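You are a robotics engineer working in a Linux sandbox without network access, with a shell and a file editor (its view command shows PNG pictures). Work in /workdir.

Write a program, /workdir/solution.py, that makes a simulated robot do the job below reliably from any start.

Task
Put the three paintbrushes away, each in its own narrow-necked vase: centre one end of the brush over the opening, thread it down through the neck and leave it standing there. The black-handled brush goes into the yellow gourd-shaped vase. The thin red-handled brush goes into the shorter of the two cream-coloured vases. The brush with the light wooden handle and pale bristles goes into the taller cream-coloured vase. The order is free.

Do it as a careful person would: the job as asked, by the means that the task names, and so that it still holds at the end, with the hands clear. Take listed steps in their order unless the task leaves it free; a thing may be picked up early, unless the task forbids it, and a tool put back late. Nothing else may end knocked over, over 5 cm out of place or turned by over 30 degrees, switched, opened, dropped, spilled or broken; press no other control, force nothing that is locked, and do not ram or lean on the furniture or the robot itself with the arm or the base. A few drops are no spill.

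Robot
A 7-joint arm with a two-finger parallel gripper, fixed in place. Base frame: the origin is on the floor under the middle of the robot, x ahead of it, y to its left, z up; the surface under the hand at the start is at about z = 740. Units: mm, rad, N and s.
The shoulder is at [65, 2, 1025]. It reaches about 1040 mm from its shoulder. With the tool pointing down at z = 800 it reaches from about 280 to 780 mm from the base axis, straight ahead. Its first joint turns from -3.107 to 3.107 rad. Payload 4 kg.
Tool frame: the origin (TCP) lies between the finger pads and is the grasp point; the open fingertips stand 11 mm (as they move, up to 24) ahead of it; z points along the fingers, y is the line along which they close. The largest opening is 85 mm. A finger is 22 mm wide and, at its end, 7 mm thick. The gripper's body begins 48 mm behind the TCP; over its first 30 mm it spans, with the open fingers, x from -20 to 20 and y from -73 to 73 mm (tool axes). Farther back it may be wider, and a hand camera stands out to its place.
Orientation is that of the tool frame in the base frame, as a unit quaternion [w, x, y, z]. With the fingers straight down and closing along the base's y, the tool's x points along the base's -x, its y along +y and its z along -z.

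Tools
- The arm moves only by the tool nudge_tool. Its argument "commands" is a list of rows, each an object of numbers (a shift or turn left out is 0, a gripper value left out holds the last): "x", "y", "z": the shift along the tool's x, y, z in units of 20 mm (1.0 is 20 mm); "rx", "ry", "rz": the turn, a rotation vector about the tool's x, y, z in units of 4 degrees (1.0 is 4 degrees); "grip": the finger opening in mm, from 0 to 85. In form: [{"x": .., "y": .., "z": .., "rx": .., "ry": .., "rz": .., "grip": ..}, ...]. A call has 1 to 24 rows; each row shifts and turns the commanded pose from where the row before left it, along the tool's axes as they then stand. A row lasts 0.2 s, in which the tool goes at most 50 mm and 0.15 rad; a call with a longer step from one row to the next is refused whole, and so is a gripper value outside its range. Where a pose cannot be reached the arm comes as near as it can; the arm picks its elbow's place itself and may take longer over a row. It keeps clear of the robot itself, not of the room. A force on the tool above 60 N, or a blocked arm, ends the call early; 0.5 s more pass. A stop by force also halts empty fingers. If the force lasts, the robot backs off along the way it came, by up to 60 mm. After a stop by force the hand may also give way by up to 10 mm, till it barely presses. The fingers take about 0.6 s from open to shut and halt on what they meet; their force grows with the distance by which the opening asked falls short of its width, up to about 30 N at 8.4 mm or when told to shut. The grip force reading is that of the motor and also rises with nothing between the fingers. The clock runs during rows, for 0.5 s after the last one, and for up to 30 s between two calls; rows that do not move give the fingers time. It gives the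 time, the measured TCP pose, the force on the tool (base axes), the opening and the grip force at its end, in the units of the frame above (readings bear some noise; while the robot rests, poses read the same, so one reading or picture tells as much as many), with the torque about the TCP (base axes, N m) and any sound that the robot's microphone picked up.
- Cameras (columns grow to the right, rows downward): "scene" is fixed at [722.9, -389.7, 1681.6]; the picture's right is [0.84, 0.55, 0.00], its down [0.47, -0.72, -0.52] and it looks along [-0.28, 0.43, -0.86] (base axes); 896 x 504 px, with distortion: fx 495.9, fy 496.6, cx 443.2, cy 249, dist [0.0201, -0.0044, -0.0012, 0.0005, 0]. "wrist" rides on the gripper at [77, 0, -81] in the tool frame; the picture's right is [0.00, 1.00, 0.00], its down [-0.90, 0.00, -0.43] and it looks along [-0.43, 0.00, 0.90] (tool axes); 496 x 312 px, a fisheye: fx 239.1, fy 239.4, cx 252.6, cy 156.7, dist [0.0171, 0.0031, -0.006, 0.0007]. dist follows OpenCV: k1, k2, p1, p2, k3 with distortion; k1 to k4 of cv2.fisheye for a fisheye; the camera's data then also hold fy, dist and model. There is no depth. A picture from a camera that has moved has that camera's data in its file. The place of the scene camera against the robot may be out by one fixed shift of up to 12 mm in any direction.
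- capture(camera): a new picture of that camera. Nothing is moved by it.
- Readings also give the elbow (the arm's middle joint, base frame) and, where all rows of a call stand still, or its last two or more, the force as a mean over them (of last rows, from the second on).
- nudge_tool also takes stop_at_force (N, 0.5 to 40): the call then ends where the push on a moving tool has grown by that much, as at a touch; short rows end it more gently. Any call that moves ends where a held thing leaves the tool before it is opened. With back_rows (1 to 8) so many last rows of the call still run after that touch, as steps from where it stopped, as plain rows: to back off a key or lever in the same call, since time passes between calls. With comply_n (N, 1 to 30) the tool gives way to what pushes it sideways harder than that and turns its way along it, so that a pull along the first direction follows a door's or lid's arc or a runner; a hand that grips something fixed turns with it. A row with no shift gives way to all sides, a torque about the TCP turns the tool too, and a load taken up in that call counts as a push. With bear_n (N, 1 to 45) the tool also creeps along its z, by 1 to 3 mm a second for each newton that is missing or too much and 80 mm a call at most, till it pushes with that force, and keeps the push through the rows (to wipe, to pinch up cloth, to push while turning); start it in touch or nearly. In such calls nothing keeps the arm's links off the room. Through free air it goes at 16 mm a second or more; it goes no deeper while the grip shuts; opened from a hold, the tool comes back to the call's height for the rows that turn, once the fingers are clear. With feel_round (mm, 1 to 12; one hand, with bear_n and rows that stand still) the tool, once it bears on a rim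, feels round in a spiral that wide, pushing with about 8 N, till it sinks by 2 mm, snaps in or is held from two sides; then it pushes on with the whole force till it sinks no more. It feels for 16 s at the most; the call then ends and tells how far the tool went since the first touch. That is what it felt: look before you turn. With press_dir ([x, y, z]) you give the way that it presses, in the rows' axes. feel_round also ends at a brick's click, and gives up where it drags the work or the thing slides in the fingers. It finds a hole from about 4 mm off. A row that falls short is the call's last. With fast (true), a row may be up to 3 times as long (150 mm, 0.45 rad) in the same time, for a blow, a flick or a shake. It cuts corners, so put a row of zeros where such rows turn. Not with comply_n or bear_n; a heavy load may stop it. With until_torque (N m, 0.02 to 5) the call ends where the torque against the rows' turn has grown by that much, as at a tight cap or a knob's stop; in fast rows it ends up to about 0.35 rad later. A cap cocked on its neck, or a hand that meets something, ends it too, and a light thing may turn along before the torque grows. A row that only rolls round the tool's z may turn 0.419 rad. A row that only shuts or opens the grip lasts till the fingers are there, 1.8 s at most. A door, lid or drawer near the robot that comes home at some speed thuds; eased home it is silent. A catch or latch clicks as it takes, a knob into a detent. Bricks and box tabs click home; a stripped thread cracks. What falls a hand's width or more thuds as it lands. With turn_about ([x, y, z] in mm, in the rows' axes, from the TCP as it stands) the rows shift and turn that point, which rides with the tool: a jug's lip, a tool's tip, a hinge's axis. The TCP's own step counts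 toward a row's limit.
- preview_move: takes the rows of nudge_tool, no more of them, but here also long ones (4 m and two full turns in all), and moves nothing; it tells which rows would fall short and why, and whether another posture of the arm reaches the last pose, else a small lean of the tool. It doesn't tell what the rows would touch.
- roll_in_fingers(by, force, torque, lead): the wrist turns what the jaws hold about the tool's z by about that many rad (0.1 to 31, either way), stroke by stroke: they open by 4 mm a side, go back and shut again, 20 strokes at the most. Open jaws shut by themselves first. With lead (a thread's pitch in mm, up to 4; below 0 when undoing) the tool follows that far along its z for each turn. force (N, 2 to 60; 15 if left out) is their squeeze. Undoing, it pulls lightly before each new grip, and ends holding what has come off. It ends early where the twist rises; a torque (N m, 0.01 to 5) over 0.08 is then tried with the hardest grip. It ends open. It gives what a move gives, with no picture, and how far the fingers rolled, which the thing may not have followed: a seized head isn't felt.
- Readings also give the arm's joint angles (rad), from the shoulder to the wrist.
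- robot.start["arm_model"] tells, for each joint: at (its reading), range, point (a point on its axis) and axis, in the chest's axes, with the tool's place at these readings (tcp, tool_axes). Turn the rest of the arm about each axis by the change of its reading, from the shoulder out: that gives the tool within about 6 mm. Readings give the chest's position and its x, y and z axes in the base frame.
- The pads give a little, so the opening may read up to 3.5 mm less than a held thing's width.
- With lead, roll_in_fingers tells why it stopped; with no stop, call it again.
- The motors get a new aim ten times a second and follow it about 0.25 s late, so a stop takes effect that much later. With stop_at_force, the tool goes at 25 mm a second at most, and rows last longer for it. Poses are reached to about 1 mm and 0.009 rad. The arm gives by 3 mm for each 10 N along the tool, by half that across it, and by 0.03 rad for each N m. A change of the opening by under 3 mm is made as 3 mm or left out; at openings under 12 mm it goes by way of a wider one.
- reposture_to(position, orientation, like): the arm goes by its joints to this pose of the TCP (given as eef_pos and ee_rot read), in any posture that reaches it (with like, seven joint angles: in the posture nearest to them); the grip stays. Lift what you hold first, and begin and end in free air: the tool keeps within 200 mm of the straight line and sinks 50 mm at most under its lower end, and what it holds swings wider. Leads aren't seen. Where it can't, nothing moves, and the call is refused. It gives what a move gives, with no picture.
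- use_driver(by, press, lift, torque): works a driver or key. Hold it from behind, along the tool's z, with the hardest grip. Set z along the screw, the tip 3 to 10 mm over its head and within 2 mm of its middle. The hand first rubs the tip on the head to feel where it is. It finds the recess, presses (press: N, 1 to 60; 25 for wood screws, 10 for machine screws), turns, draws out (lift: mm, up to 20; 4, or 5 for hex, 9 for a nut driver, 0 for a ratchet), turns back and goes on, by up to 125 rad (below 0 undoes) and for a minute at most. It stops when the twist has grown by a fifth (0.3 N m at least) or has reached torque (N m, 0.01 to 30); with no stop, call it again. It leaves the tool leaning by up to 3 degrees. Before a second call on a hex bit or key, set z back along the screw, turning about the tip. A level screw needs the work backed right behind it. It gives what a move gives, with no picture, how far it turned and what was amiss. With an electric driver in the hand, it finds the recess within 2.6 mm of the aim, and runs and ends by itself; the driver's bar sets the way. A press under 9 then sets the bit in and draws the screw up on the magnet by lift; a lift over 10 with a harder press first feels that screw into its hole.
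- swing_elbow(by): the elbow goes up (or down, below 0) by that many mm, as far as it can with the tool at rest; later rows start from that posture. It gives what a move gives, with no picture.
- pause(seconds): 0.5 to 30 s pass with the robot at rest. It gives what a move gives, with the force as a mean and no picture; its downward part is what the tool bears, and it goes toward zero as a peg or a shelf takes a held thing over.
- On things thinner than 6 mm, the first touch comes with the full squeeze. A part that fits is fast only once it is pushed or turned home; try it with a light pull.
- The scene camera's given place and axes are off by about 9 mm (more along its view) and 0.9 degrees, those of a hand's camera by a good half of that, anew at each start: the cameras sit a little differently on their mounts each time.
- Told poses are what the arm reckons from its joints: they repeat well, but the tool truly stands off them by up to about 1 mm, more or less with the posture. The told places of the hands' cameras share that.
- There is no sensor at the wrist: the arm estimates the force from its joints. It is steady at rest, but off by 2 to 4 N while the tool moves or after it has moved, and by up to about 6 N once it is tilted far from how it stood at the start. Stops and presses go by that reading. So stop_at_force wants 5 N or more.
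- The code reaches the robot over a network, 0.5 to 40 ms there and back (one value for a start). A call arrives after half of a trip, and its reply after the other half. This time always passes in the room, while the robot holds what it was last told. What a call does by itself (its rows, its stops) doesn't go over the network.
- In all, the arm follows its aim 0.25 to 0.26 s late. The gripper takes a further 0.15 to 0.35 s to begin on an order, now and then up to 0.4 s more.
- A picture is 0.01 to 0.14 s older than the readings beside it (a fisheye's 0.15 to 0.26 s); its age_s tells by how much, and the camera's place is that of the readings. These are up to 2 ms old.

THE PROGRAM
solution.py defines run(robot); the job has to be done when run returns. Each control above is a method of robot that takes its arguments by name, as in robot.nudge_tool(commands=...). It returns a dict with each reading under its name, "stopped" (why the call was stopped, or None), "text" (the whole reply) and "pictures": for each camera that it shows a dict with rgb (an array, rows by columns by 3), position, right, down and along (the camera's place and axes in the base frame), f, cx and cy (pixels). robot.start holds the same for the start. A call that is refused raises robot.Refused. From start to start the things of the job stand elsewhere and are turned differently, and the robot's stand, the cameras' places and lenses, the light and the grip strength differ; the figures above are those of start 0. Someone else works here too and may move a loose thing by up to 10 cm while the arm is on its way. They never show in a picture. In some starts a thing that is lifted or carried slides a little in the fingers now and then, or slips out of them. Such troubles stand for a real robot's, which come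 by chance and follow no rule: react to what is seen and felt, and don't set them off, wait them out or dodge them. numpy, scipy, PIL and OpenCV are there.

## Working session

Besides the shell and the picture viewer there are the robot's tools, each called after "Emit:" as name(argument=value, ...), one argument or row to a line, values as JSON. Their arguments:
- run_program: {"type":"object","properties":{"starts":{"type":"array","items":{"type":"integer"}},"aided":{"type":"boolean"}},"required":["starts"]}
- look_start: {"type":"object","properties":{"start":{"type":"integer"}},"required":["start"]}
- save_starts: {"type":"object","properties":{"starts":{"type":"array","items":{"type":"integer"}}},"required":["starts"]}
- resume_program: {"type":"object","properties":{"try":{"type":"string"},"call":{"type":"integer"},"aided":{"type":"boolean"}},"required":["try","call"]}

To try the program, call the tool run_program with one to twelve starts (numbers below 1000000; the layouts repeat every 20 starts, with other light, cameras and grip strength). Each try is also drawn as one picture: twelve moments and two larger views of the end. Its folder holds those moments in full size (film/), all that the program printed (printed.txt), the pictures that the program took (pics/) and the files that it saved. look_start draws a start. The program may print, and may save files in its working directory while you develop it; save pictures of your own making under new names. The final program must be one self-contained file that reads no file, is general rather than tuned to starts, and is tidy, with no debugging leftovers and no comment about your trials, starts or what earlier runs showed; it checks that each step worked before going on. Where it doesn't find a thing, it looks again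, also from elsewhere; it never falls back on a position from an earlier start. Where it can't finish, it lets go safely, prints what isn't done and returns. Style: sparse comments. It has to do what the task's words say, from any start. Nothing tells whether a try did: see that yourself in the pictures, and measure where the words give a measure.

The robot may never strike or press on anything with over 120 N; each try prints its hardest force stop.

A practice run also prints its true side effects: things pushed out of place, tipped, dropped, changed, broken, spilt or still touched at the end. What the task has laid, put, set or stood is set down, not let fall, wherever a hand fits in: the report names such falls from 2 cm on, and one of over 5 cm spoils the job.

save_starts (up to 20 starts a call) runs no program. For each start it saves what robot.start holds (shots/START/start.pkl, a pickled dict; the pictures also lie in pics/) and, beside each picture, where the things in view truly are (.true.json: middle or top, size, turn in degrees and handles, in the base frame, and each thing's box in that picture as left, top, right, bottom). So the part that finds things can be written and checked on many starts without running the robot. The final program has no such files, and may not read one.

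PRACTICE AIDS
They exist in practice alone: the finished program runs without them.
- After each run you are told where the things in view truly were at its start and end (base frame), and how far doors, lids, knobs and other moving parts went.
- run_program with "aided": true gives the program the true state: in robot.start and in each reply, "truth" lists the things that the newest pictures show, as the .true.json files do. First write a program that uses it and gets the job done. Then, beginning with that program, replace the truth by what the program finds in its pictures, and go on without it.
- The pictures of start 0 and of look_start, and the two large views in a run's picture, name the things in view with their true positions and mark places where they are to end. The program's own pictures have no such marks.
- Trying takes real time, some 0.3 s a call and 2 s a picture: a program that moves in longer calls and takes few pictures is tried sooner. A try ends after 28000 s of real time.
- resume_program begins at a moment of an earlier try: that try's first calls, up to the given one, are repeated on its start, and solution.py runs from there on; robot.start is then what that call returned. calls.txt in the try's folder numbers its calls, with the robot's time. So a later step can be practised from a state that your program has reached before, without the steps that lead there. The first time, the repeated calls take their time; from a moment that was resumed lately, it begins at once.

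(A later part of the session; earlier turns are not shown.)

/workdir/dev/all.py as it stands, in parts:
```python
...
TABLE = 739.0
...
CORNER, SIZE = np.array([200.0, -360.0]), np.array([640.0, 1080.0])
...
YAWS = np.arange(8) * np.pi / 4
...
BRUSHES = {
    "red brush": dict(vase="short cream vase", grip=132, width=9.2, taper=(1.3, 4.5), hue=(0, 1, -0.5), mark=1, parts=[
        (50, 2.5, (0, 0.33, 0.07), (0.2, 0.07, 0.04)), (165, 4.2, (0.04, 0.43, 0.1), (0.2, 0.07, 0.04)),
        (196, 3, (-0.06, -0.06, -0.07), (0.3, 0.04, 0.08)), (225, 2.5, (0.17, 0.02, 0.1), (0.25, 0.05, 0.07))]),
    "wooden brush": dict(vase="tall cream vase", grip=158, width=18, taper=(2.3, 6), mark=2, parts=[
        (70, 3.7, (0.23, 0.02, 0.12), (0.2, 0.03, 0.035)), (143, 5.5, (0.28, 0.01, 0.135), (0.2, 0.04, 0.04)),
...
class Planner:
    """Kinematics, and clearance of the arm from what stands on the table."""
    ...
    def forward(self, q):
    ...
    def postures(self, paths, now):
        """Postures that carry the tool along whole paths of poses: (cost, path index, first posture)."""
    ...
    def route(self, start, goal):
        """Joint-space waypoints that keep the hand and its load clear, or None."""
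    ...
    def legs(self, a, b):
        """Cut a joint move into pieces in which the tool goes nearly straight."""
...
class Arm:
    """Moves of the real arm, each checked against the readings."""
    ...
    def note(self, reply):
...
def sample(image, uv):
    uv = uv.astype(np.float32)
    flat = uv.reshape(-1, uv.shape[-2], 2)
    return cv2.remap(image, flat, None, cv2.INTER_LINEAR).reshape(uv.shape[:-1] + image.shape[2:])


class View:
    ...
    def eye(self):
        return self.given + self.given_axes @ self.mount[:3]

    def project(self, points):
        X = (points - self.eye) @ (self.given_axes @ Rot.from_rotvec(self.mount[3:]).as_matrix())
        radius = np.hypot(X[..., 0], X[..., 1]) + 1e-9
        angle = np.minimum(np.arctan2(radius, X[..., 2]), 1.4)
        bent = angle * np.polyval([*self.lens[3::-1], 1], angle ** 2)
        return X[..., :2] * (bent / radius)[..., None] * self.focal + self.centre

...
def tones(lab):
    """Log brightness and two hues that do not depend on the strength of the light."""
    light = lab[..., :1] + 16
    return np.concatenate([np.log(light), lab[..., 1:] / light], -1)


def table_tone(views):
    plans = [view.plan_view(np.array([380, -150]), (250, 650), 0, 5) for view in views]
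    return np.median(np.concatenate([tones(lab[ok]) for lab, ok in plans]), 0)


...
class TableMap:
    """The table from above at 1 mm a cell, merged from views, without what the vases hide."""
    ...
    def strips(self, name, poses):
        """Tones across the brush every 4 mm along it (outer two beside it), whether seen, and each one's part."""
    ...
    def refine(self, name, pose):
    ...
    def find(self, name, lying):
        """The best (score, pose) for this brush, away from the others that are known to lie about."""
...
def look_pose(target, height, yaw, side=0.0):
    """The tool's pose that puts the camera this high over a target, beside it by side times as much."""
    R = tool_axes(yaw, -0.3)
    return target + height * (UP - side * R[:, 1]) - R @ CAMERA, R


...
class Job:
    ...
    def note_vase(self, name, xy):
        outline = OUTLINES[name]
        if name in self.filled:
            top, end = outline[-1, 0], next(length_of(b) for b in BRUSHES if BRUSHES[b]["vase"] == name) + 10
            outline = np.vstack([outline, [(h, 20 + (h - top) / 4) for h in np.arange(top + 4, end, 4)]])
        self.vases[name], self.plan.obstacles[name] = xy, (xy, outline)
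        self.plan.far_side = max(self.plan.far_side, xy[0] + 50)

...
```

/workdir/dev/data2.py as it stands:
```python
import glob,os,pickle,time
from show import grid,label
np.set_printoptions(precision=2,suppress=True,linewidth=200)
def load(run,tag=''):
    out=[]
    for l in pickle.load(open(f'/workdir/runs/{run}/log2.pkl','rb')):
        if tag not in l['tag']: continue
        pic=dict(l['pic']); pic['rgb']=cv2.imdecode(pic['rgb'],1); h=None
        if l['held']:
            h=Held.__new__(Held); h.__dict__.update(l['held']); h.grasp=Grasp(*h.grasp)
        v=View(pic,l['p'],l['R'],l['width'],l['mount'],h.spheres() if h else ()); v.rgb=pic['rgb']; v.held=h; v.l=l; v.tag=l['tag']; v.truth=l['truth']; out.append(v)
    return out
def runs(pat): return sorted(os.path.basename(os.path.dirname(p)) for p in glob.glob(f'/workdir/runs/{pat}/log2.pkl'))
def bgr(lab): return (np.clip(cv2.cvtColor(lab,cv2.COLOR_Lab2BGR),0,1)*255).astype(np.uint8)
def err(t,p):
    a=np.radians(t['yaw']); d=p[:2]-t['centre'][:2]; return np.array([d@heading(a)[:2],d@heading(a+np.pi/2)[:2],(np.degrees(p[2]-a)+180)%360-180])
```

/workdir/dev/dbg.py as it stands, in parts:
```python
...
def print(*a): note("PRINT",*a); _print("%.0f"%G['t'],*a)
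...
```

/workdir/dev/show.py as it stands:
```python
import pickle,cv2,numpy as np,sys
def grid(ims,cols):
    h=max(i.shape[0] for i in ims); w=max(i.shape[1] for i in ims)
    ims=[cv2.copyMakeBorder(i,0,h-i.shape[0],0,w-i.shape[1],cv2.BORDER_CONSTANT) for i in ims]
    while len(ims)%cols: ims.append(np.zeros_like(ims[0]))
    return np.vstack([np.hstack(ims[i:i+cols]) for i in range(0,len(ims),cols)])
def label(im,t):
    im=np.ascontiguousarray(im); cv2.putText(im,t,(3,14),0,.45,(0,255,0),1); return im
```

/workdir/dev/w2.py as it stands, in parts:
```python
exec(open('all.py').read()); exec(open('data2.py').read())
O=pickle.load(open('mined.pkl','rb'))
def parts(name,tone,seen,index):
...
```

View /workdir/dev/x.png

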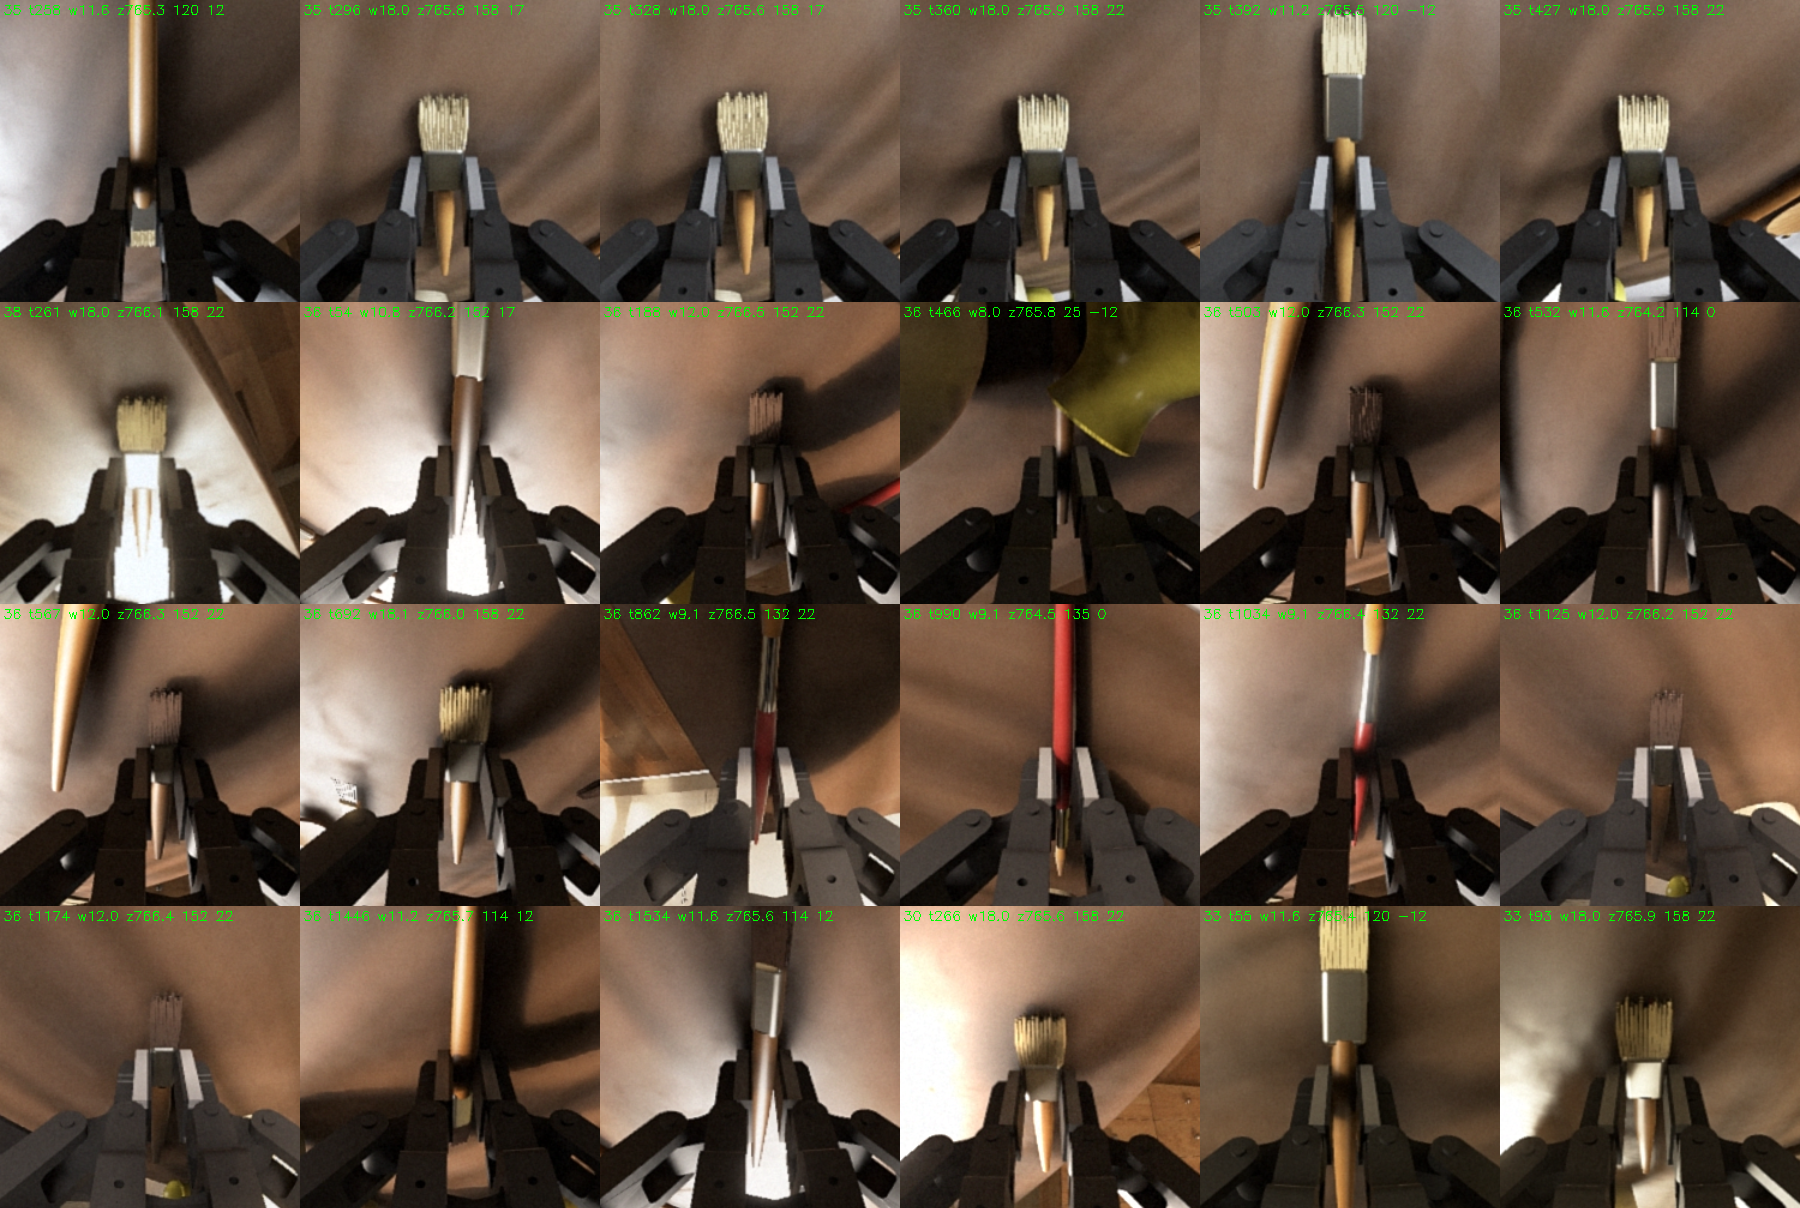

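```bash
cd /workdir/runs && awk '$1>805 && $1<1075' 008_start36/notes.txt | cut -c1-200; echo; awk '$1>50 && $1<130' 008_start31/notes.txt | cut -c1-220; echo; grep -B6 -A8 "cannot get over" 008_start34/notes.txt | cut -c1-200
```

```text
 812.1 find red brush (641, 1081) 0.22 [-2.7  0.6  1.1] next 0.16
 812.1 CHEAT red brush
 812.1 find wooden brush (641, 1081) 0.18 [ 101.9 -513.3  132.8] next 0.17
 812.1 find black brush (641, 1081) 0.45 [1.6 0.2 0. ] next 0.21
 839.8 find red brush (641, 1081) 0.23 [-2.7 -0.5  0.6] next 0.19
 839.8 find wooden brush (641, 1081) 0.18 [ 212.2 -613.2   17.4] next 0.18
 839.8 find black brush (641, 1081) 0.49 [ 1.9 -0.6 -0.6] next 0.21
 839.8 end wooden brush [-7.  6. 31.] 97
 839.8 ===== red brush
 848.2 find red brush (461, 461) 0.19 [-0.4 -1.4  1. ] next 0.16
 848.2 CHEAT red brush
 851.7 hover red brush (132, 1, 22) [-0.4  0.2 -0.3  2.   0.5  1.   1.1]
 859.5 stop stopped in row 10: the force on the tool changed by as much as was asked; the commanded pose now lies on the r [363.1, -148.1, 765.6] [0.2, 2.6, 1.3]
 865.4 picked red brush 9.1
 869.5 vase short cream vase [625.   45.8] [0.  0.8]
 882.8 tip 18.0 clear 0.8 angle 32.8 was 22.0 skew 0.003 true 29.0 
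 882.8 follow 0.80 0.75 1.2
 894.6 tip 17.6 clear 0.0 angle 34.8 was 32.8 skew 0.006 true 28.8 HIDDEN
 894.6 follow 0.89 0.64 2.2
 894.6 follow 0.89 0.64 2.2
 903.9 tip 17.7 clear 0.7 angle 33.2 was 24.2 skew 0.006 true 29.2 
 903.9 follow 0.75 0.75 0.0
 914.4 tip 17.2 clear 0.0 angle 35.2 was 33.2 skew 0.009 true 29.2 HIDDEN
 914.4 follow 0.82 0.81 -0.2
 914.4 follow 0.82 0.81 -0.2
 914.4 PRINT red brush: it could not be lined up
 919.1 vase short cream vase [625.3  46.1] [0.3 1.1]
 930.4 tip 17.6 clear 0.0 angle 32.8 was 22.0 skew 0.006 true 29.0 HIDDEN
 930.4 follow 0.83 0.71 -1.8
 930.4 follow 0.83 0.71 -1.8
 934.1 lower True [ 0.  -0.2  0.1]
 935.1 mouth short cream vase 1.72
 935.1 follow 0.93 0.84 -1.2
 937.9 lower True [ 0.6 -0.5 -0.4]
 940.6 moved short cream vase [625.0, 45.0, 797.0] [624.0, 41.0, 799.0] 153.0 4
 940.6 lower True [-0.1 -0.3  0.1]
 942.0 moved short cream vase [624.0, 41.0, 799.0] [624.0, 45.0, 797.0] 151.0 0
 943.1 vase short cream vase [625.3  46.1] [1.3 1.1]
 950.6 change short cream vase 0.02 (array([-1.2,  0.1]), np.float64(0.717108212106943))
 950.6 PRINT red brush: it does not show in the short cream vase
 970.5 sought gourd vase
 970.5 find red brush (461, 461) 0.30 [13.   2.6 -2.1] next 0.29
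 970.5 CHEAT red brush
 973.8 find red brush (461, 461) 0.38 [ 8.9  2.2 -2.1] next 0.30
 978.9 hover red brush (135.0, -1, 0) [ 0.3  0.7 -0.   1.1  0.   1.3  0. ]
 987.0 stop stopped in row 13: the force on the tool changed by as much as was asked; the commanded pose now lies on the r [621.1, 171.6, 763.2] [0.1, -2.2, 0.2]
 992.8 picked red brush 9.1
1007.4 lower True [0.1 0.2 0.8]
1010.2 laid {'black brush': array([441.4, 201.3,   1. ]), 'red brush': array([500. , 380. ,   5.2])}
1014.3 find red brush (461, 461) 0.47 [ 5.5 -0.9 -0.7] next 0.26
1022.9 hover red brush (132, 1, 22) [ 0.4  0.7 -0.1  1.2 -0.3  1.3 -1.4]
1030.8 stop stopped in row 13: the force on the tool changed by as much as was asked; the commanded pose now lies on the r [510.3, 362.4, 765.5] [1.5, -0.4, 1.3]
1036.6 picked red brush 9.1
1054.8 sought gourd vase
1054.8 vase short cream vase [623.9  46.2] [-0.1  1.2]
1068.4 tip 30.9 clear 1.0 angle 22.8 was 21.8 skew 0.000 true 21.8 
1068.4 follow 0.52 0.04 -8.2
1072.0 lower True [ 0.1 -0.3  0.1]
1073.0 mouth short cream vase 1.67
1073.0 follow 0.99 0.96 -0.5

  50.1 find wooden brush (461, 461) 0.61 [-0.  -1.2 -1.1] next 0.25
  61.2 hover wooden brush (158, 1, 22) [ 0.7  0.4 -0.2  1.8 -2.7 -0.8 -1.1]
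  69.0 stop stopped in row 13: the force on the tool changed by as much as was asked; the commanded pose now lies on the r [458.4, 294.9, 765.0] [-1.2, 1.2, 0.1]
  75.0 picked wooden brush 18.0
  75.0 refused reposture_to it found no way there; nothing moved
  75.0 refused reposture_to it found no way there; nothing moved
  75.0 refused reposture_to it found no way there; nothing moved
  75.0 refused reposture_to it found no way there; nothing moved
  75.0 refused reposture_to it found no way there; nothing moved
  75.0 refused reposture_to it found no way there; nothing moved
  75.0 refused reposture_to it found no way there; nothing moved
  75.0 refused reposture_to it found no way there; nothing moved
  75.0 refused reposture_to it found no way there; nothing moved
  75.0 refused reposture_to it found no way there; nothing moved
  75.0 refused reposture_to it found no way there; nothing moved
  75.0 refused reposture_to it found no way there; nothing moved
  75.0 refused reposture_to it found no way there; nothing moved
  75.0 refused reposture_to it found no way there; nothing moved
  75.0 refused reposture_to it found no way there; nothing moved
  75.0 refused reposture_to it found no way there; nothing moved
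  75.0 refused reposture_to it found no way there; nothing moved
  75.0 refused reposture_to it found no way there; nothing moved
  75.0 refused reposture_to it found no way there; nothing moved
  75.0 refused reposture_to it found no way there; nothing moved
  75.0 refused reposture_to it found no way there; nothing moved
  75.0 refused reposture_to it found no way there; nothing moved
  75.0 refused reposture_to it found no way there; nothing moved
  75.0 refused reposture_to it found no way there; nothing moved
  75.0 refused reposture_to it found no way there; nothing moved
  75.0 refused reposture_to it found no way there; nothing moved
  75.0 refused reposture_to it found no way there; nothing moved
  75.0 refused reposture_to it found no way there; nothing moved
  75.0 refused reposture_to it found no way there; nothing moved
  75.0 refused reposture_to it found no way there; nothing moved
  75.0 refused reposture_to it found no way there; nothing moved
  75.0 refused reposture_to it found no way there; nothing moved
  75.0 PRINT wooden brush: the tall cream vase was not found
  75.0 refused reposture_to it found no way there; nothing moved
  75.0 refused reposture_to it found no way there; nothing moved
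  75.0 refused reposture_to it found no way there; nothing moved
  75.0 refused reposture_to it found no way there; nothing moved
  75.0 refused reposture_to it found no way there; nothing moved
  75.0 refused reposture_to it found no way there; nothing moved
  75.0 refused reposture_to it found no way there; nothing moved
  75.0 refused reposture_to it found no way there; nothing moved
  75.0 refused reposture_to it found no way there; nothing moved
  75.0 refused reposture_to it found no way there; nothing moved
  75.0 refused reposture_to it found no way there; nothing moved
  75.0 refused reposture_to it found no way there; nothing moved
  75.0 refused reposture_to it found no way there; nothing moved
  75.0 refused reposture_to it found no way there; nothing moved
  75.0 refused reposture_to it found no way there; nothing moved
  75.0 refused reposture_to it found no way there; nothing moved
  75.0 refused reposture_to it found no way there; nothing moved
  75.0 refused reposture_to it found no way there; nothing moved
  75.0 refused reposture_to it found no way there; nothing moved
  75.0 refused reposture_to it found no way there; nothing moved
  75.0 refused reposture_to it found no way there; nothing moved
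  75.0 refused reposture_to it found no way there; nothing moved
  75.0 refused reposture_to it found no way there; nothing moved
  75.0 refused reposture_to it found no way there; nothing moved
  75.0 refused reposture_to it found no way there; nothing moved
  75.0 refused reposture_to it found no way there; nothing moved
  75.0 refused reposture_to it found no way there; nothing moved
  75.0 refused reposture_to it found no way there; nothing moved
  75.0 refused reposture_to it found no way there; nothing moved
  75.0 refused reposture_to it found no way there; nothing moved
  75.0 refused reposture_to it found no way there; nothing moved
  75.0 refused reposture_to it found no way there; nothing moved
  75.0 PRINT wooden brush: the tall cream vase was not found
  75.0 refused reposture_to it found no way there; nothing moved
  75.0 refused reposture_to it found no way there; nothing moved
  75.0 refused reposture_to it found no way there; nothing moved
  75.0 refused reposture_to it found no way there; nothing moved
  75.0 refused reposture_to it found no way there; nothing moved
  75.0 refused reposture_to it found no way there; nothing moved
  75.0 refused reposture_to it found no way there; nothing moved
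  75.0 refused reposture_to it found no way there; nothing moved
  75.0 refused reposture_to it found no way there; nothing moved
  75.0 refused reposture_to it found no way there; nothing moved
  75.0 refused reposture_to it found no way there; nothing moved
  75.0 refused reposture_to it found no way there; nothing moved
  75.0 refused reposture_to it found no way there; nothing moved
  75.0 refused reposture_to it found no way there; nothing moved
  75.0 refused reposture_to it found no way there; nothing moved
  75.0 refused reposture_to it found no way there; nothing moved
  75.0 refused reposture_to it found no way there; nothing moved
  75.0 refused reposture_to it found no way there; nothing moved
  75.0 refused reposture_to it found no way there; nothing moved
  75.0 refused reposture_to it found no way there; nothing moved
  75.0 refused reposture_to it found no way there; nothing moved
  75.0 refused reposture_to it found no way there; nothing moved
  75.0 refused reposture_to it found no way there; nothing moved
  75.0 refused reposture_to it found no way there; nothing moved
  75.0 refused reposture_to it found no way there; nothing moved
  75.0 refused reposture_to it found no way there; nothing moved
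  75.0 refused reposture_to it found no way there; nothing moved
  75.0 refused reposture_to it found no way there; nothing moved
  75.0 refused reposture_to it found no way there; nothing moved
  75.0 refused reposture_to it found no way there; nothing moved
  75.0 refused reposture_to it found no way there; nothing moved
  75.0 refused reposture_to it found no way there; nothing moved
  75.0 PRINT wooden brush: the tall cream vase was not found
  75.0 refused reposture_to it found no way there; nothing moved
  75.0 refused reposture_to it found no way there; nothing moved
  75.0 refused reposture_to it found no way there; nothing moved
  75.0 refused reposture_to it found no way there; nothing moved
  75.0 refused reposture_to it found no way there; nothing moved
  75.0 refused reposture_to it found no way there; nothing moved
  75.0 refused reposture_to it found no way there; nothing moved
  75.0 refused reposture_to it found no way there; nothing moved
  86.0 lower True [0.4 0.1 2.2]
  88.9 laid {'red brush': array([350.5, -90.6,   1.4]), 'black brush': array([528.4,  64.3,   2.9]), 'wooden brush': array([500. , 170. ,   2.6])}
 101.0 find wooden brush (461, 461) 0.54 [-0.6 -1.2 -0.3] next 0.18
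 111.1 hover wooden brush (158, 1, 22) [ 0.5  0.3 -0.3  1.9  0.6  0.9  1.5]
 119.0 stop stopped in row 13: the force on the tool changed by as much as was asked; the commanded pose now lies on the r [447.7, 202.4, 765.0] [1.5, 2.6, 1.6]
 124.9 picked wooden brush 18.0
 129.3 vase tall cream vase [547.8 219.7] [0.8 0.7]

 234.4 refused reposture_to it found no way there; nothing moved
 234.4 refused reposture_to it found no way there; nothing moved
 234.4 refused reposture_to it found no way there; nothing moved
 234.4 refused reposture_to it found no way there; nothing moved
 234.4 refused reposture_to it found no way there; nothing moved
 234.4 refused reposture_to it found no way there; nothing moved
 234.4 PRINT wooden brush: the hand cannot get over the tall cream vase
 239.9 vase tall cream vase [638.  227.9] [-0.  -0.1]
 256.1 tip 70.9 clear 1.0 angle 20.0 was 22.5 skew 0.009 true 20.5 
 256.1 follow 0.44 0.35 2.0
 259.7 lower True [ 0.7  0.2 -0.9]
 260.7 mouth tall cream vase 1.49
 260.7 follow 0.97 0.96 1.2
 264.1 lower True [ 0.2  0.9 -0.9]
 267.5 lower True [-0.8  0.  -0.1]
```

```bash
cd /workdir/dev && cat > x1.py <<'E'
exec(open('all.py').read()); exec(open('data2.py').read())
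ims=[]
A=load('008_start36')
for v in A:
    if v.held and v.held.name=='red brush' and (860<v.l['time']<884 or 925<v.l['time']<936 or 1060<v.l['time']<1069) and 'face' not in v.tag:
        im=cv2.resize(v.rgb[0:312,210:330,::-1],None,fx=2.5,fy=2.5,interpolation=cv2.INTER_CUBIC)
        for a in (22,29,36):
            w=np.array([-np.cos(np.radians(a)),0,np.sin(np.radians(a))]); uv=v.project(v.p+v.R@(v.held.pinch+132*w))
            cv2.circle(im,(int((uv[0]-210+.5)*2.5)+14,int((uv[1]+.5)*2.5)),2,(0,255,0),-1)
        ims.append(label(im,f"t{v.l['time']:.0f} {v.tag[-20:]}"))
print(len(ims),(A[0].given-A[0].p)@A[0].R,(A[-1].eye-A[-1].p)@A[-1].R); cv2.imwrite('x.png',grid([ims[i] for i in (0,3,4,8,9,13)],6))
E
python x1.py
```

```text
13 [ 76.88   0.1  -81.44] [ 74.57  -5.86 -87.23]Traceback (most recent call last):
  File "/workdir/dev/x1.py", line 11, in <module>
    print(len(ims),(A[0].given-A[0].p)@A[0].R,(A[-1].eye-A[-1].p)@A[-1].R); cv2.imwrite('x.png',grid([ims[i] for i in (0,3,4,8,9,13)],6))
                                                                                                      ~~~^^^
IndexError: list index out of range
```

View /workdir/dev/x.png

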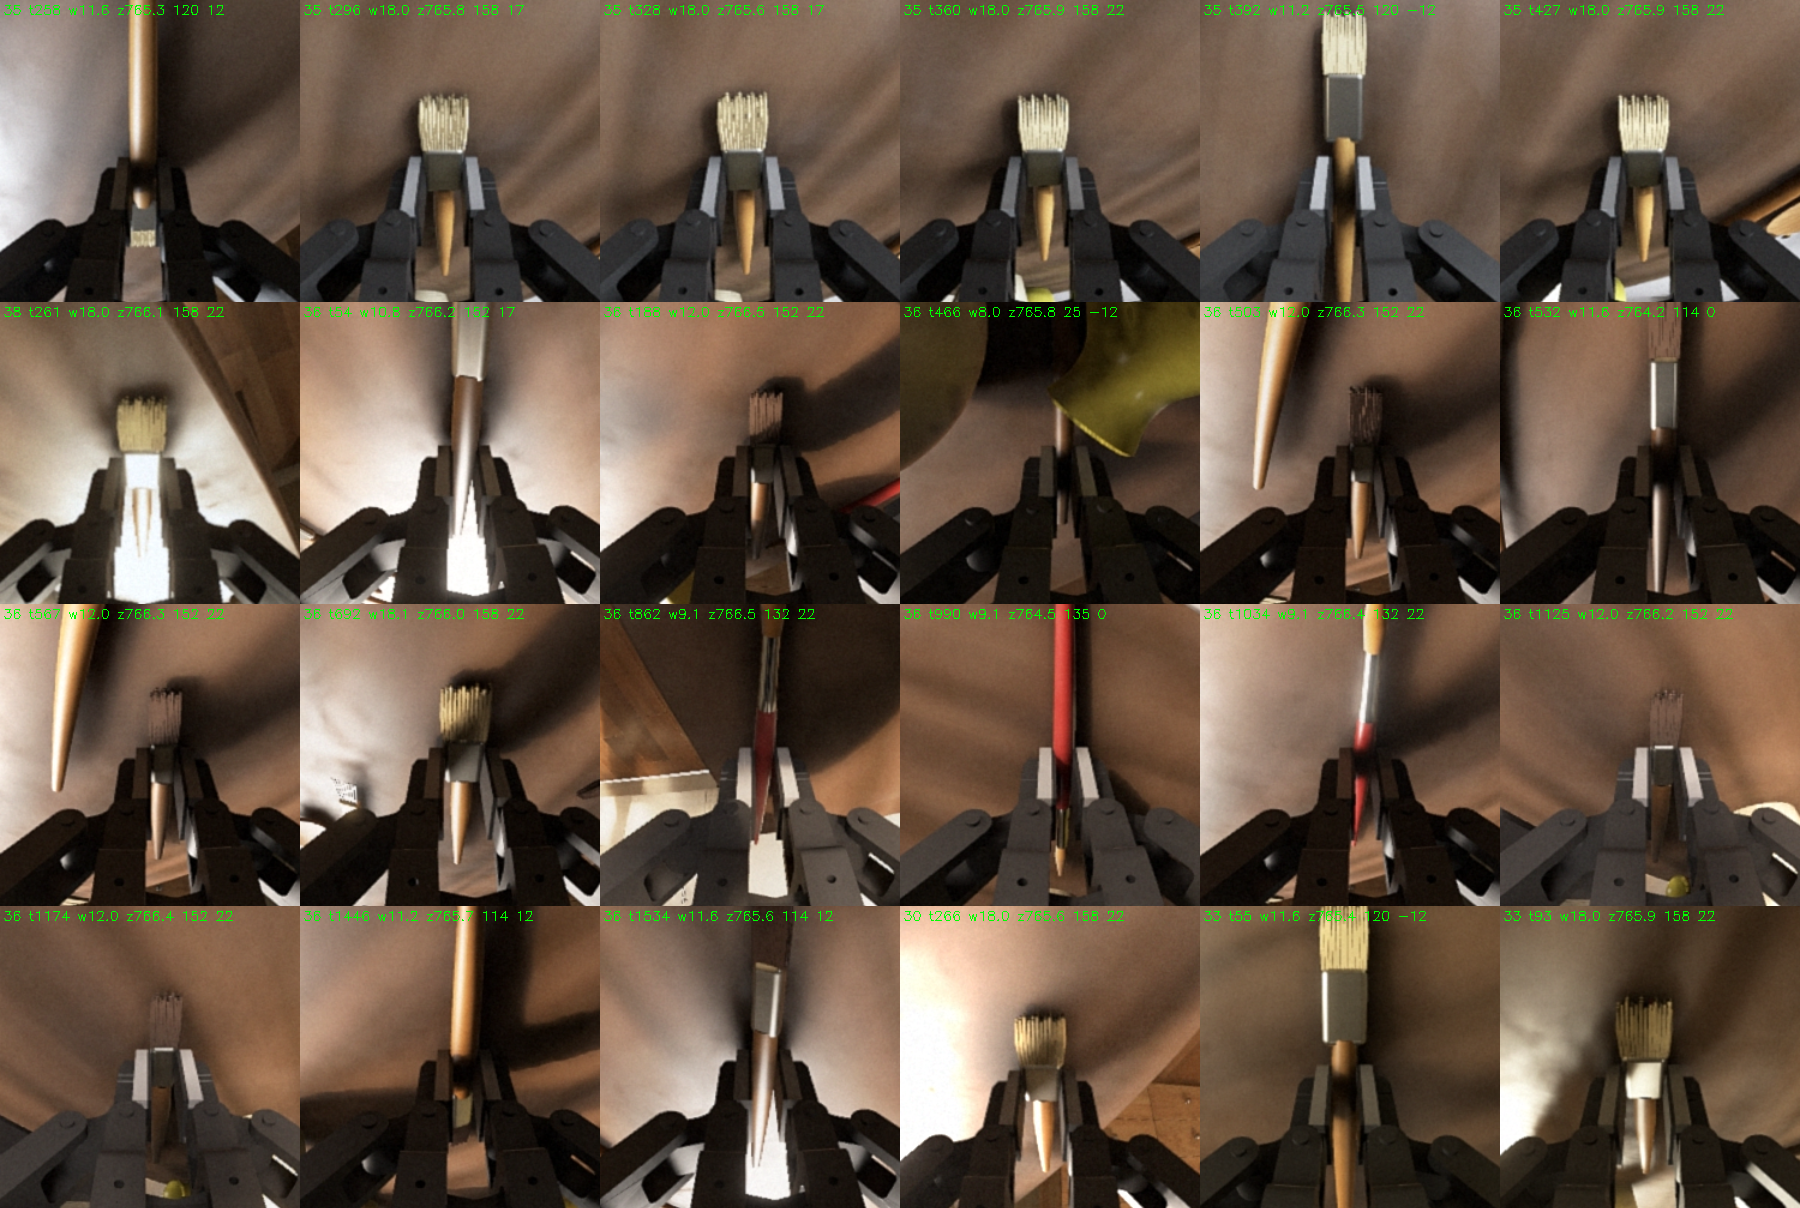

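```bash
cd /workdir/dev && sed -i 's/(0,3,4,8,9,13)/(0,3,4,8,9,12)/' x1.py && python x1.py
```

```text
13 [ 76.88   0.1  -81.44] [ 74.57  -5.86 -87.23]
```

View /workdir/dev/x.png

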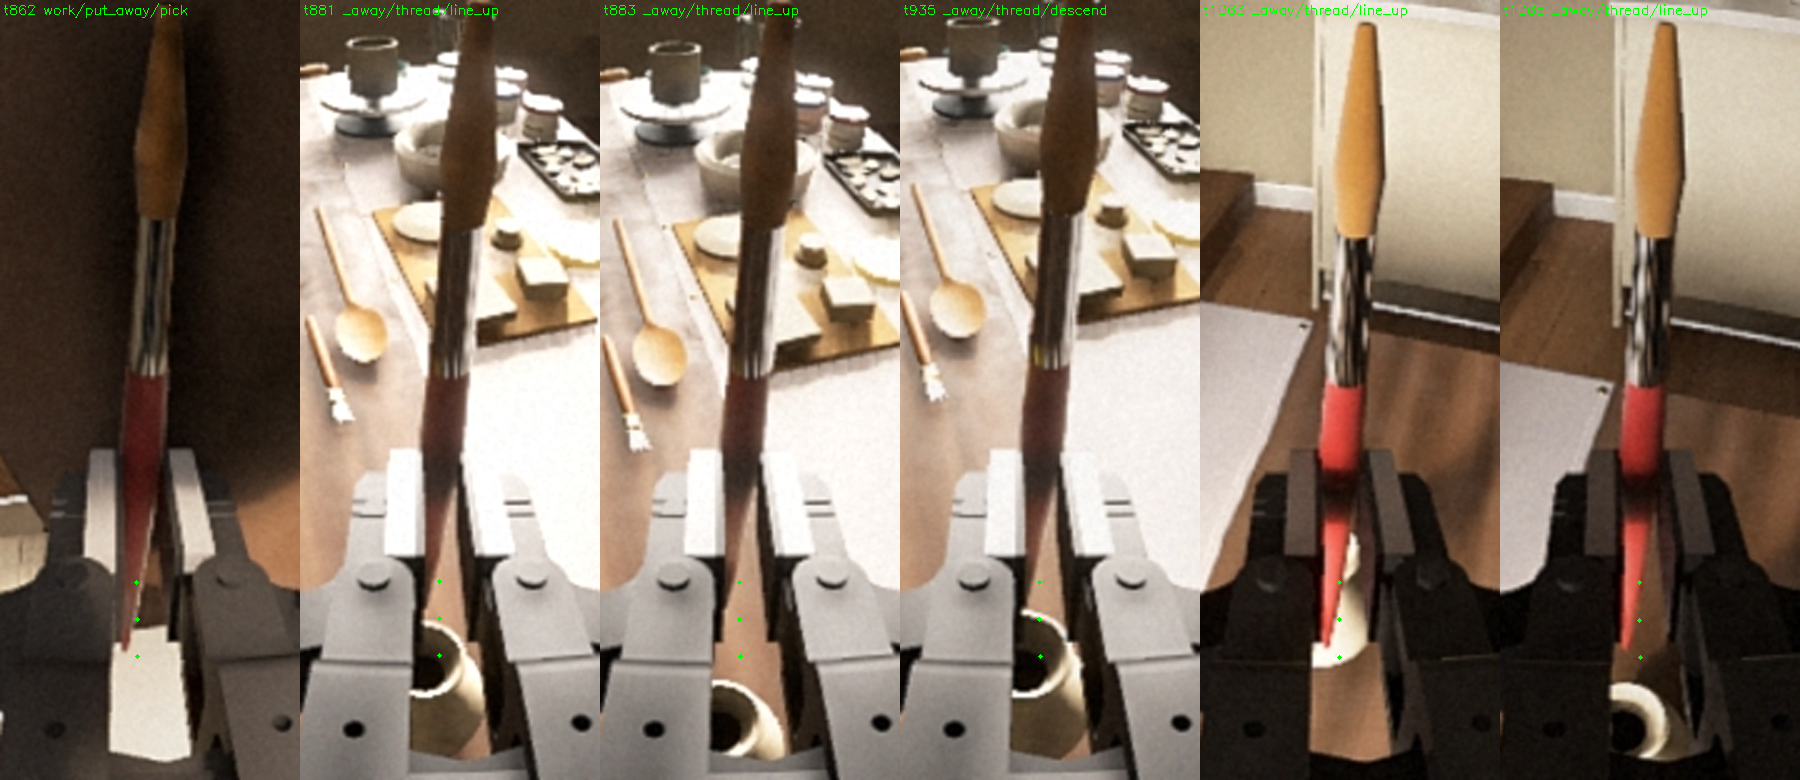

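```bash
cd /workdir/runs && grep -c refused 00[78]*/notes.txt | tr '\n' ' '; awk '$2>72 && $2<76' 008_start31/calls.txt | head -8; cd ../dev; cp ../solution.py sol_008.py; cat all.py > ../solution.py; cat >> ../solution.py <<'E'

def run(robot):
    np.set_printoptions(precision=2,suppress=True)
    arm=Arm(robot); plan=arm.plan
    print("q",arm.q,arm.p)
    poses=[look_pose(np.array([547.8,219.7,TABLE]),450,yaw,0.3) for yaw in YAWS]
    def go(leg):
        p,R=plan.forward(leg)[:2]; x,y,z,w=Rot.from_matrix(R[0]).as_quat().tolist()
        try: arm.note(robot.reposture_to(position=p[0].tolist(),orientation=[w,x,y,z],like=leg.tolist())); print("  ok",leg,arm.q,arm.p); return True
        except robot.Refused as e: print("  refused",leg,p[0],e); return False
    def split(a,b,d):
        return go(b) or (d>0 and split(a,(a+b)/2,d-1) and split((a+b)/2,b,d-1))
    for c,i,q in plan.postures([[p] for p in poses],arm.q)[:3]:
        print("goal",q,c); r=plan.route(arm.q,q); print(r)
        if r and all(split(arm.q,leg,3) for w in r for leg in plan.legs(arm.q,w)): break
E
```

```text
007_start20/notes.txt:0 007_start21/notes.txt:0 007_start22/notes.txt:0 007_start23/notes.txt:2 007_start24/notes.txt:0 007_start25/notes.txt:0 007_start26/notes.txt:0 007_start27/notes.txt:0 007_start28/notes.txt:0 007_start29/notes.txt:0 008_start30/notes.txt:4 008_start31/notes.txt:104 008_start32/notes.txt:0 008_start33/notes.txt:0 008_start34/notes.txt:8 008_start35/notes.txt:5 008_start36/notes.txt:0 008_start37/notes.txt:16 008_start38/notes.txt:0 008_start39/notes.txt:0 39 73.0 s nudge_tool
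40 75.0 s nudge_tool
```

Emit:
resume_program(
  try="008_start31",
  call=40,
)

```text
start 31: the program ran to its end; ended at 87 s after 6 calls; force stops 0; side effects: slip brush is still touched; picture: runs/009_start31/film.png
truly, at the start (base frame, mm): black engobe brush middle [529.0, 67.0, 746.0], turned 170.0 degrees; gourd vase middle [688.0, 5.0, 815.0], turned 155.0 degrees; slatted pine stand middle [2027.0, -815.0, 617.0], turned -90.0 degrees; art brush middle [350.0, -92.0, 744.0], turned 81.0 degrees; bone-dry bud vase middle [522.0, -70.0, 797.0], turned -153.0 degrees; slip brush middle [520.0, 296.0, 746.0], turned -177.0 degrees; oatmeal glazed vase middle [547.0, 219.0, 815.0], turned 91.0 degrees
truly, at the end (base frame, mm): black engobe brush middle [529.0, 67.0, 746.0], turned 170.0 degrees; gourd vase middle [688.0, 5.0, 815.0], turned 155.0 degrees; art brush middle [350.0, -92.0, 744.0], turned 81.0 degrees; bone-dry bud vase middle [522.0, -70.0, 797.0], turned -153.0 degrees; slip brush middle [398.0, 260.0, 1028.0], turned 45.0 degrees; oatmeal glazed vase middle [547.0, 219.0, 815.0], turned 91.0 degrees; wire scoring tool middle [623.0, 409.0, 746.0], turned -86.0 degrees
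q [ 0.64  0.37 -0.2   1.8  -2.65 -0.77 -1.11] [459.8 295.3 955.3]
goal [ 0.6   0.13 -0.04  1.62 -0.04  1.09  0.16] 1.9971322845656672
[array([ 0.6 ,  0.13, -0.04,  1.62, -0.04,  1.09,  0.16])]
  refused [ 0.62  0.25 -0.12  1.71 -1.34  0.16 -0.48] [ 527.13  484.46 1189.12] it found no way there; nothing moved
  ok [ 0.63  0.31 -0.16  1.76 -2.   -0.3  -0.8 ] [ 0.64  0.31 -0.15  1.75 -2.01 -0.3  -0.78] [ 577.3  395.  1101.2]
  refused [ 0.62  0.25 -0.12  1.71 -1.34  0.16 -0.48] [ 527.13  484.46 1189.12] it found no way there; nothing moved
  ok [ 0.63  0.28 -0.14  1.73 -1.67 -0.07 -0.64] [ 0.61  0.28 -0.16  1.73 -1.66 -0.07 -0.64] [ 568.2  448.2 1161.9]
  ok [ 0.62  0.25 -0.12  1.71 -1.34  0.16 -0.48] [ 0.59  0.25 -0.15  1.71 -1.38  0.16 -0.43] [ 527.2  484.7 1189.4]
  ok [ 0.6   0.13 -0.04  1.62 -0.04  1.09  0.16] [ 0.57  0.13 -0.07  1.62 -0.04  1.09  0.16] [ 417.3  279.9 1089.3]
```

```bash
cd /workdir/dev && cat > w1.py <<'E'
# builds maps (merged / single) and mines candidates
exec(open('all.py').read()); exec(open('data2.py').read())
import sys,multiprocessing as mp
def obst(l):
    j=Job.__new__(Job); j.filled=l['filled']; j.vases={}; j.plan=Planner.__new__(Planner); j.plan.obstacles={}; j.plan.far_side=765
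    for n,xy in l['vases'].items(): j.note_vase(n,xy)
    return j.plan.obstacles
def cases(run):
    A=load(run); V=[v for v in A if 'get_bearings' in v.tag]; nxt=A[len(V)].l
    for v in V: v.mount=nxt['mount']
    tone=table_tone(V)
    T={}
    for v in V: T.update(v.truth)
    yield 'survey',V,CORNER,SIZE,tone,obst(nxt),T,list(BRUSHES)
    groups=[]; prev=False
    for v in A[len(V):]:
        cur=v.tag.endswith('survey/look')
        if cur and (not prev or len(groups[-1])==8): groups.append([])
        if cur: groups[-1].append(v)
        prev=cur
    for g in groups[:2]:
        if len(g)>4: yield 'survey',g,CORNER,SIZE,tone,obst(g[-1].l),g[-1].truth,list(BRUSHES)
    for n in BRUSHES:
        if n not in T: continue
        c=np.array(T[n]['centre'][:2],float); v=min(V,key=lambda v:np.linalg.norm(v.eye[:2]-c))
        if not any('locate' in v.tag for v in A): yield 'single',[v],c-230,(460,460),tone,obst(nxt),T,[n]
    k=0
    for v in A:
        if v.tag.endswith('seek_brush/look') or v.tag.endswith('locate/inspect/look'):
            k+=1
            if k<14 and v.eye[2]-TABLE<340: yield 'close',[v],v.eye[:2]-230,(460,460),tone,obst(v.l),v.truth,[v.l['name']]
def on_table(t): return t is not None and 735<t['centre'][2]<760
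def pose_of(t): return np.array([*t['centre'][:2],np.radians(t['yaw'])],float)
def maps(run):
    out=[]
    for kind,V,corner,size,tone,ob,T,names in cases(run):
        m=TableMap(V,corner,size,tone,ob); m.tones=m.tones.astype(np.float16); m.seen=m.seen.astype(np.uint8)
        out.append(dict(run=run,kind=kind,time=V[0].l['time'],m=m.__dict__,T=T,names=names,tone=tone))
    return out
if __name__=='__main__':
    R=[r for p in sys.argv[1:] for r in runs(p)]
    with mp.Pool(2) as P_: out=sum(P_.map(maps,R),[])
    pickle.dump(out,open('maps.pkl','wb')); print(len(out),sum(o['kind']=='survey' for o in out))
E
time python w1.py '006*' '007*' '008*'; ls -la maps.pkl; free -g
cat > w4.py <<'E'
exec(open('w1.py').read().split("if __name__")[0])
M=pickle.load(open('maps.pkl','rb'))
def mk(o):
    m=TableMap.__new__(TableMap); m.__dict__.update(o['m']); m.tones=m.tones.astype(np.float32); m.seen=m.seen.astype(np.float32); return m
def mine(i):
    o=M[i]; m=mk(o); T=o['T']; out=[]
    for n in o['names']:
        m.find(n,{k:pose_of(T[k]) for k in list(BRUSHES)[:list(BRUSHES).index(n)] if on_table(T.get(k))}); t=T.get(n); lying=on_table(t)
        if lying and not(np.all(pose_of(t)[:2]>m.corner+60) and np.all(pose_of(t)[:2]<m.corner+m.seen.shape-60)): lying=False
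        pos=None
        if lying:
            s,p=m.refine(n,pose_of(t)); pos=(s,p,err(t,p),any(np.abs(err(t,g[1])).max()<8 for g in m.dbg))
        neg=sorted([g for g in m.dbg if not on_table(t) or np.abs(err(t,g[1])).max()>15],key=lambda g:-g[0])
        out.append(dict(i=i,run=o['run'],kind=o['kind'],name=n,time=o['time'],pos=pos,ps=pos and m.strips(n,pos[1][None]),neg=[(g[0],g[1],err(t,g[1]) if on_table(t) else np.full(3,999)) for g in neg],ns=m.strips(n,np.array([g[1] for g in neg])) if neg else None))
    return out
def overlap(e): return abs(e[1])<25 and abs(e[0])<130
if __name__=='__main__':
    with mp.Pool(2) as P_: out=sum(P_.map(mine,range(len(M))),[])
    pickle.dump(out,open('mined.pkl','wb'))
    for n in BRUSHES:
        for kind in ('survey','single','close'):
            o=[x for x in out if x['name']==n and x['kind']==kind]
            if not o: continue
            ps=np.sort([x['pos'][0] for x in o if x['pos']]); ns=-np.sort([-max([g[0] for g in x['neg'] if not overlap(g[2])],default=0) for x in o])
            e=np.abs([x['pos'][2] for x in o if x['pos']])
            print(n,kind,len(ps),'pos',ps[:6],np.median(ps).round(2),'neg',ns[:5],'missed',sum(not x['pos'][3] for x in o if x['pos']),'beaten',sum(x['neg'][0][0]>x['pos'][0] for x in o if x['pos'] and x['neg']),'err',np.percentile(e,95,0))
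E
time python w4.py
```

```text
223 50
-rw-r--r-- 1 agent agent 500106629 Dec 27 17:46 maps.pkl
               total        used        free      shared  buff/cache   available
Mem:               3           0           2           0           1           3
Swap:              0           0           0
red brush survey 31 pos [0.22 0.23 0.3  0.34 0.41 0.41] 0.55 neg [0.25 0.23 0.21 0.21 0.21] missed 1 beaten 0 err [3.52 2.84 1.43]
red brush single 14 pos [0.43 0.44 0.44 0.49 0.52 0.53] 0.58 neg [0.23 0.18 0.17 0.16 0.16] missed 0 beaten 0 err [5.7  2.97 1.45]
red brush close 28 pos [0.45 0.48 0.5  0.51 0.53 0.53] 0.57 neg [0.2  0.17 0.17 0.17 0.16] missed 0 beaten 0 err [3.68 2.49 1.15]
wooden brush survey 30 pos [0.35 0.39 0.39 0.46 0.47 0.47] 0.58 neg [0.27 0.26 0.26 0.25 0.25] missed 0 beaten 0 err [3.   4.54 2.01]
wooden brush single 14 pos [0.38 0.5  0.5  0.51 0.53 0.53] 0.54 neg [0.29 0.26 0.25 0.25 0.21] missed 0 beaten 0 err [2.38 3.53 1.83]
wooden brush close 52 pos [0.13 0.26 0.27 0.28 0.3  0.31] 0.48 neg [0.3  0.29 0.28 0.28 0.28] missed 1 beaten 1 err [3.45 3.5  2.42]
black brush survey 32 pos [0.27 0.28 0.3  0.3  0.31 0.31] 0.38 neg [0.26 0.26 0.25 0.24 0.24] missed 0 beaten 0 err [3.   4.13 3.98]
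black brush single 14 pos [0.2  0.26 0.33 0.34 0.37 0.38] 0.39 neg [0.24 0.22 0.21 0.21 0.21] missed 0 beaten 0 err [6.07 4.26 3.44]
black brush close 25 pos [0.13 0.15 0.16 0.19 0.19 0.28] 0.37 neg [0.24 0.23 0.22 0.22 0.21] missed 5 beaten 5 err [4.04 2.73 2.41]
real	0m27.273s
user	0m46.908s
sys	0m5.678s

real	0m46.617s
user	1m29.357s
sys	0m1.396s
```

```bash
cd /workdir/dev && cat > w5.py <<'E'
exec(open('w4.py').read().split("if __name__")[0].replace("exec(open('w1.py').read().split(\"","exec(open('w1.py').read().split(\"if __name__\")[0])#")) if False else None
src=open('w4.py').read(); exec(src[:src.rindex("if __name__")])
out=pickle.load(open('mined.pkl','rb'))
def crop(x,p,txt):
    o=M[x['i']]; m=mk(o); a,c=np.meshgrid(np.arange(-140,140,.75),np.arange(-26,26,.75))
    X=p[0]-m.corner[0]+a*np.cos(p[2])-c*np.sin(p[2]); Y=p[1]-m.corner[1]+a*np.sin(p[2])+c*np.cos(p[2])
    uv=np.stack([Y,X],-1); t=sample(m.tones,uv)+o['tone']; L=np.exp(t[...,:1]); lab=np.concatenate([L-16,t[...,1:]*L],-1).astype(np.float32)
    im=bgr(lab); im[sample(m.seen,uv)<.99]=(255,0,255); return label(im,txt)
cols=[]
for n in BRUSHES:
    o=[x for x in out if x['name']==n]
    ps=sorted([x for x in o if x['pos']],key=lambda x:x['pos'][0])[:8]
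    ns=sorted([(g[0],k,g[1],x) for k,x in enumerate(o) for g in [g for g in x['neg'] if not overlap(g[2])][:1]],key=lambda z:-z[0])[:8]
    cols.append(np.vstack([crop(x,x['pos'][1],f"+{x['pos'][0]:.2f} {x['run'][-2:]} {x['kind']} {x['time']:.0f}") for x in ps]+[crop(x,p,f"-{s:.2f} {x['run'][-2:]} {x['kind']} {p[:2].round()}") for s,_,p,x in ns]))
cv2.imwrite('x.png',np.hstack(cols))
E
sed -i 1d w5.py; python w5.py
```

```text
(no output)
```

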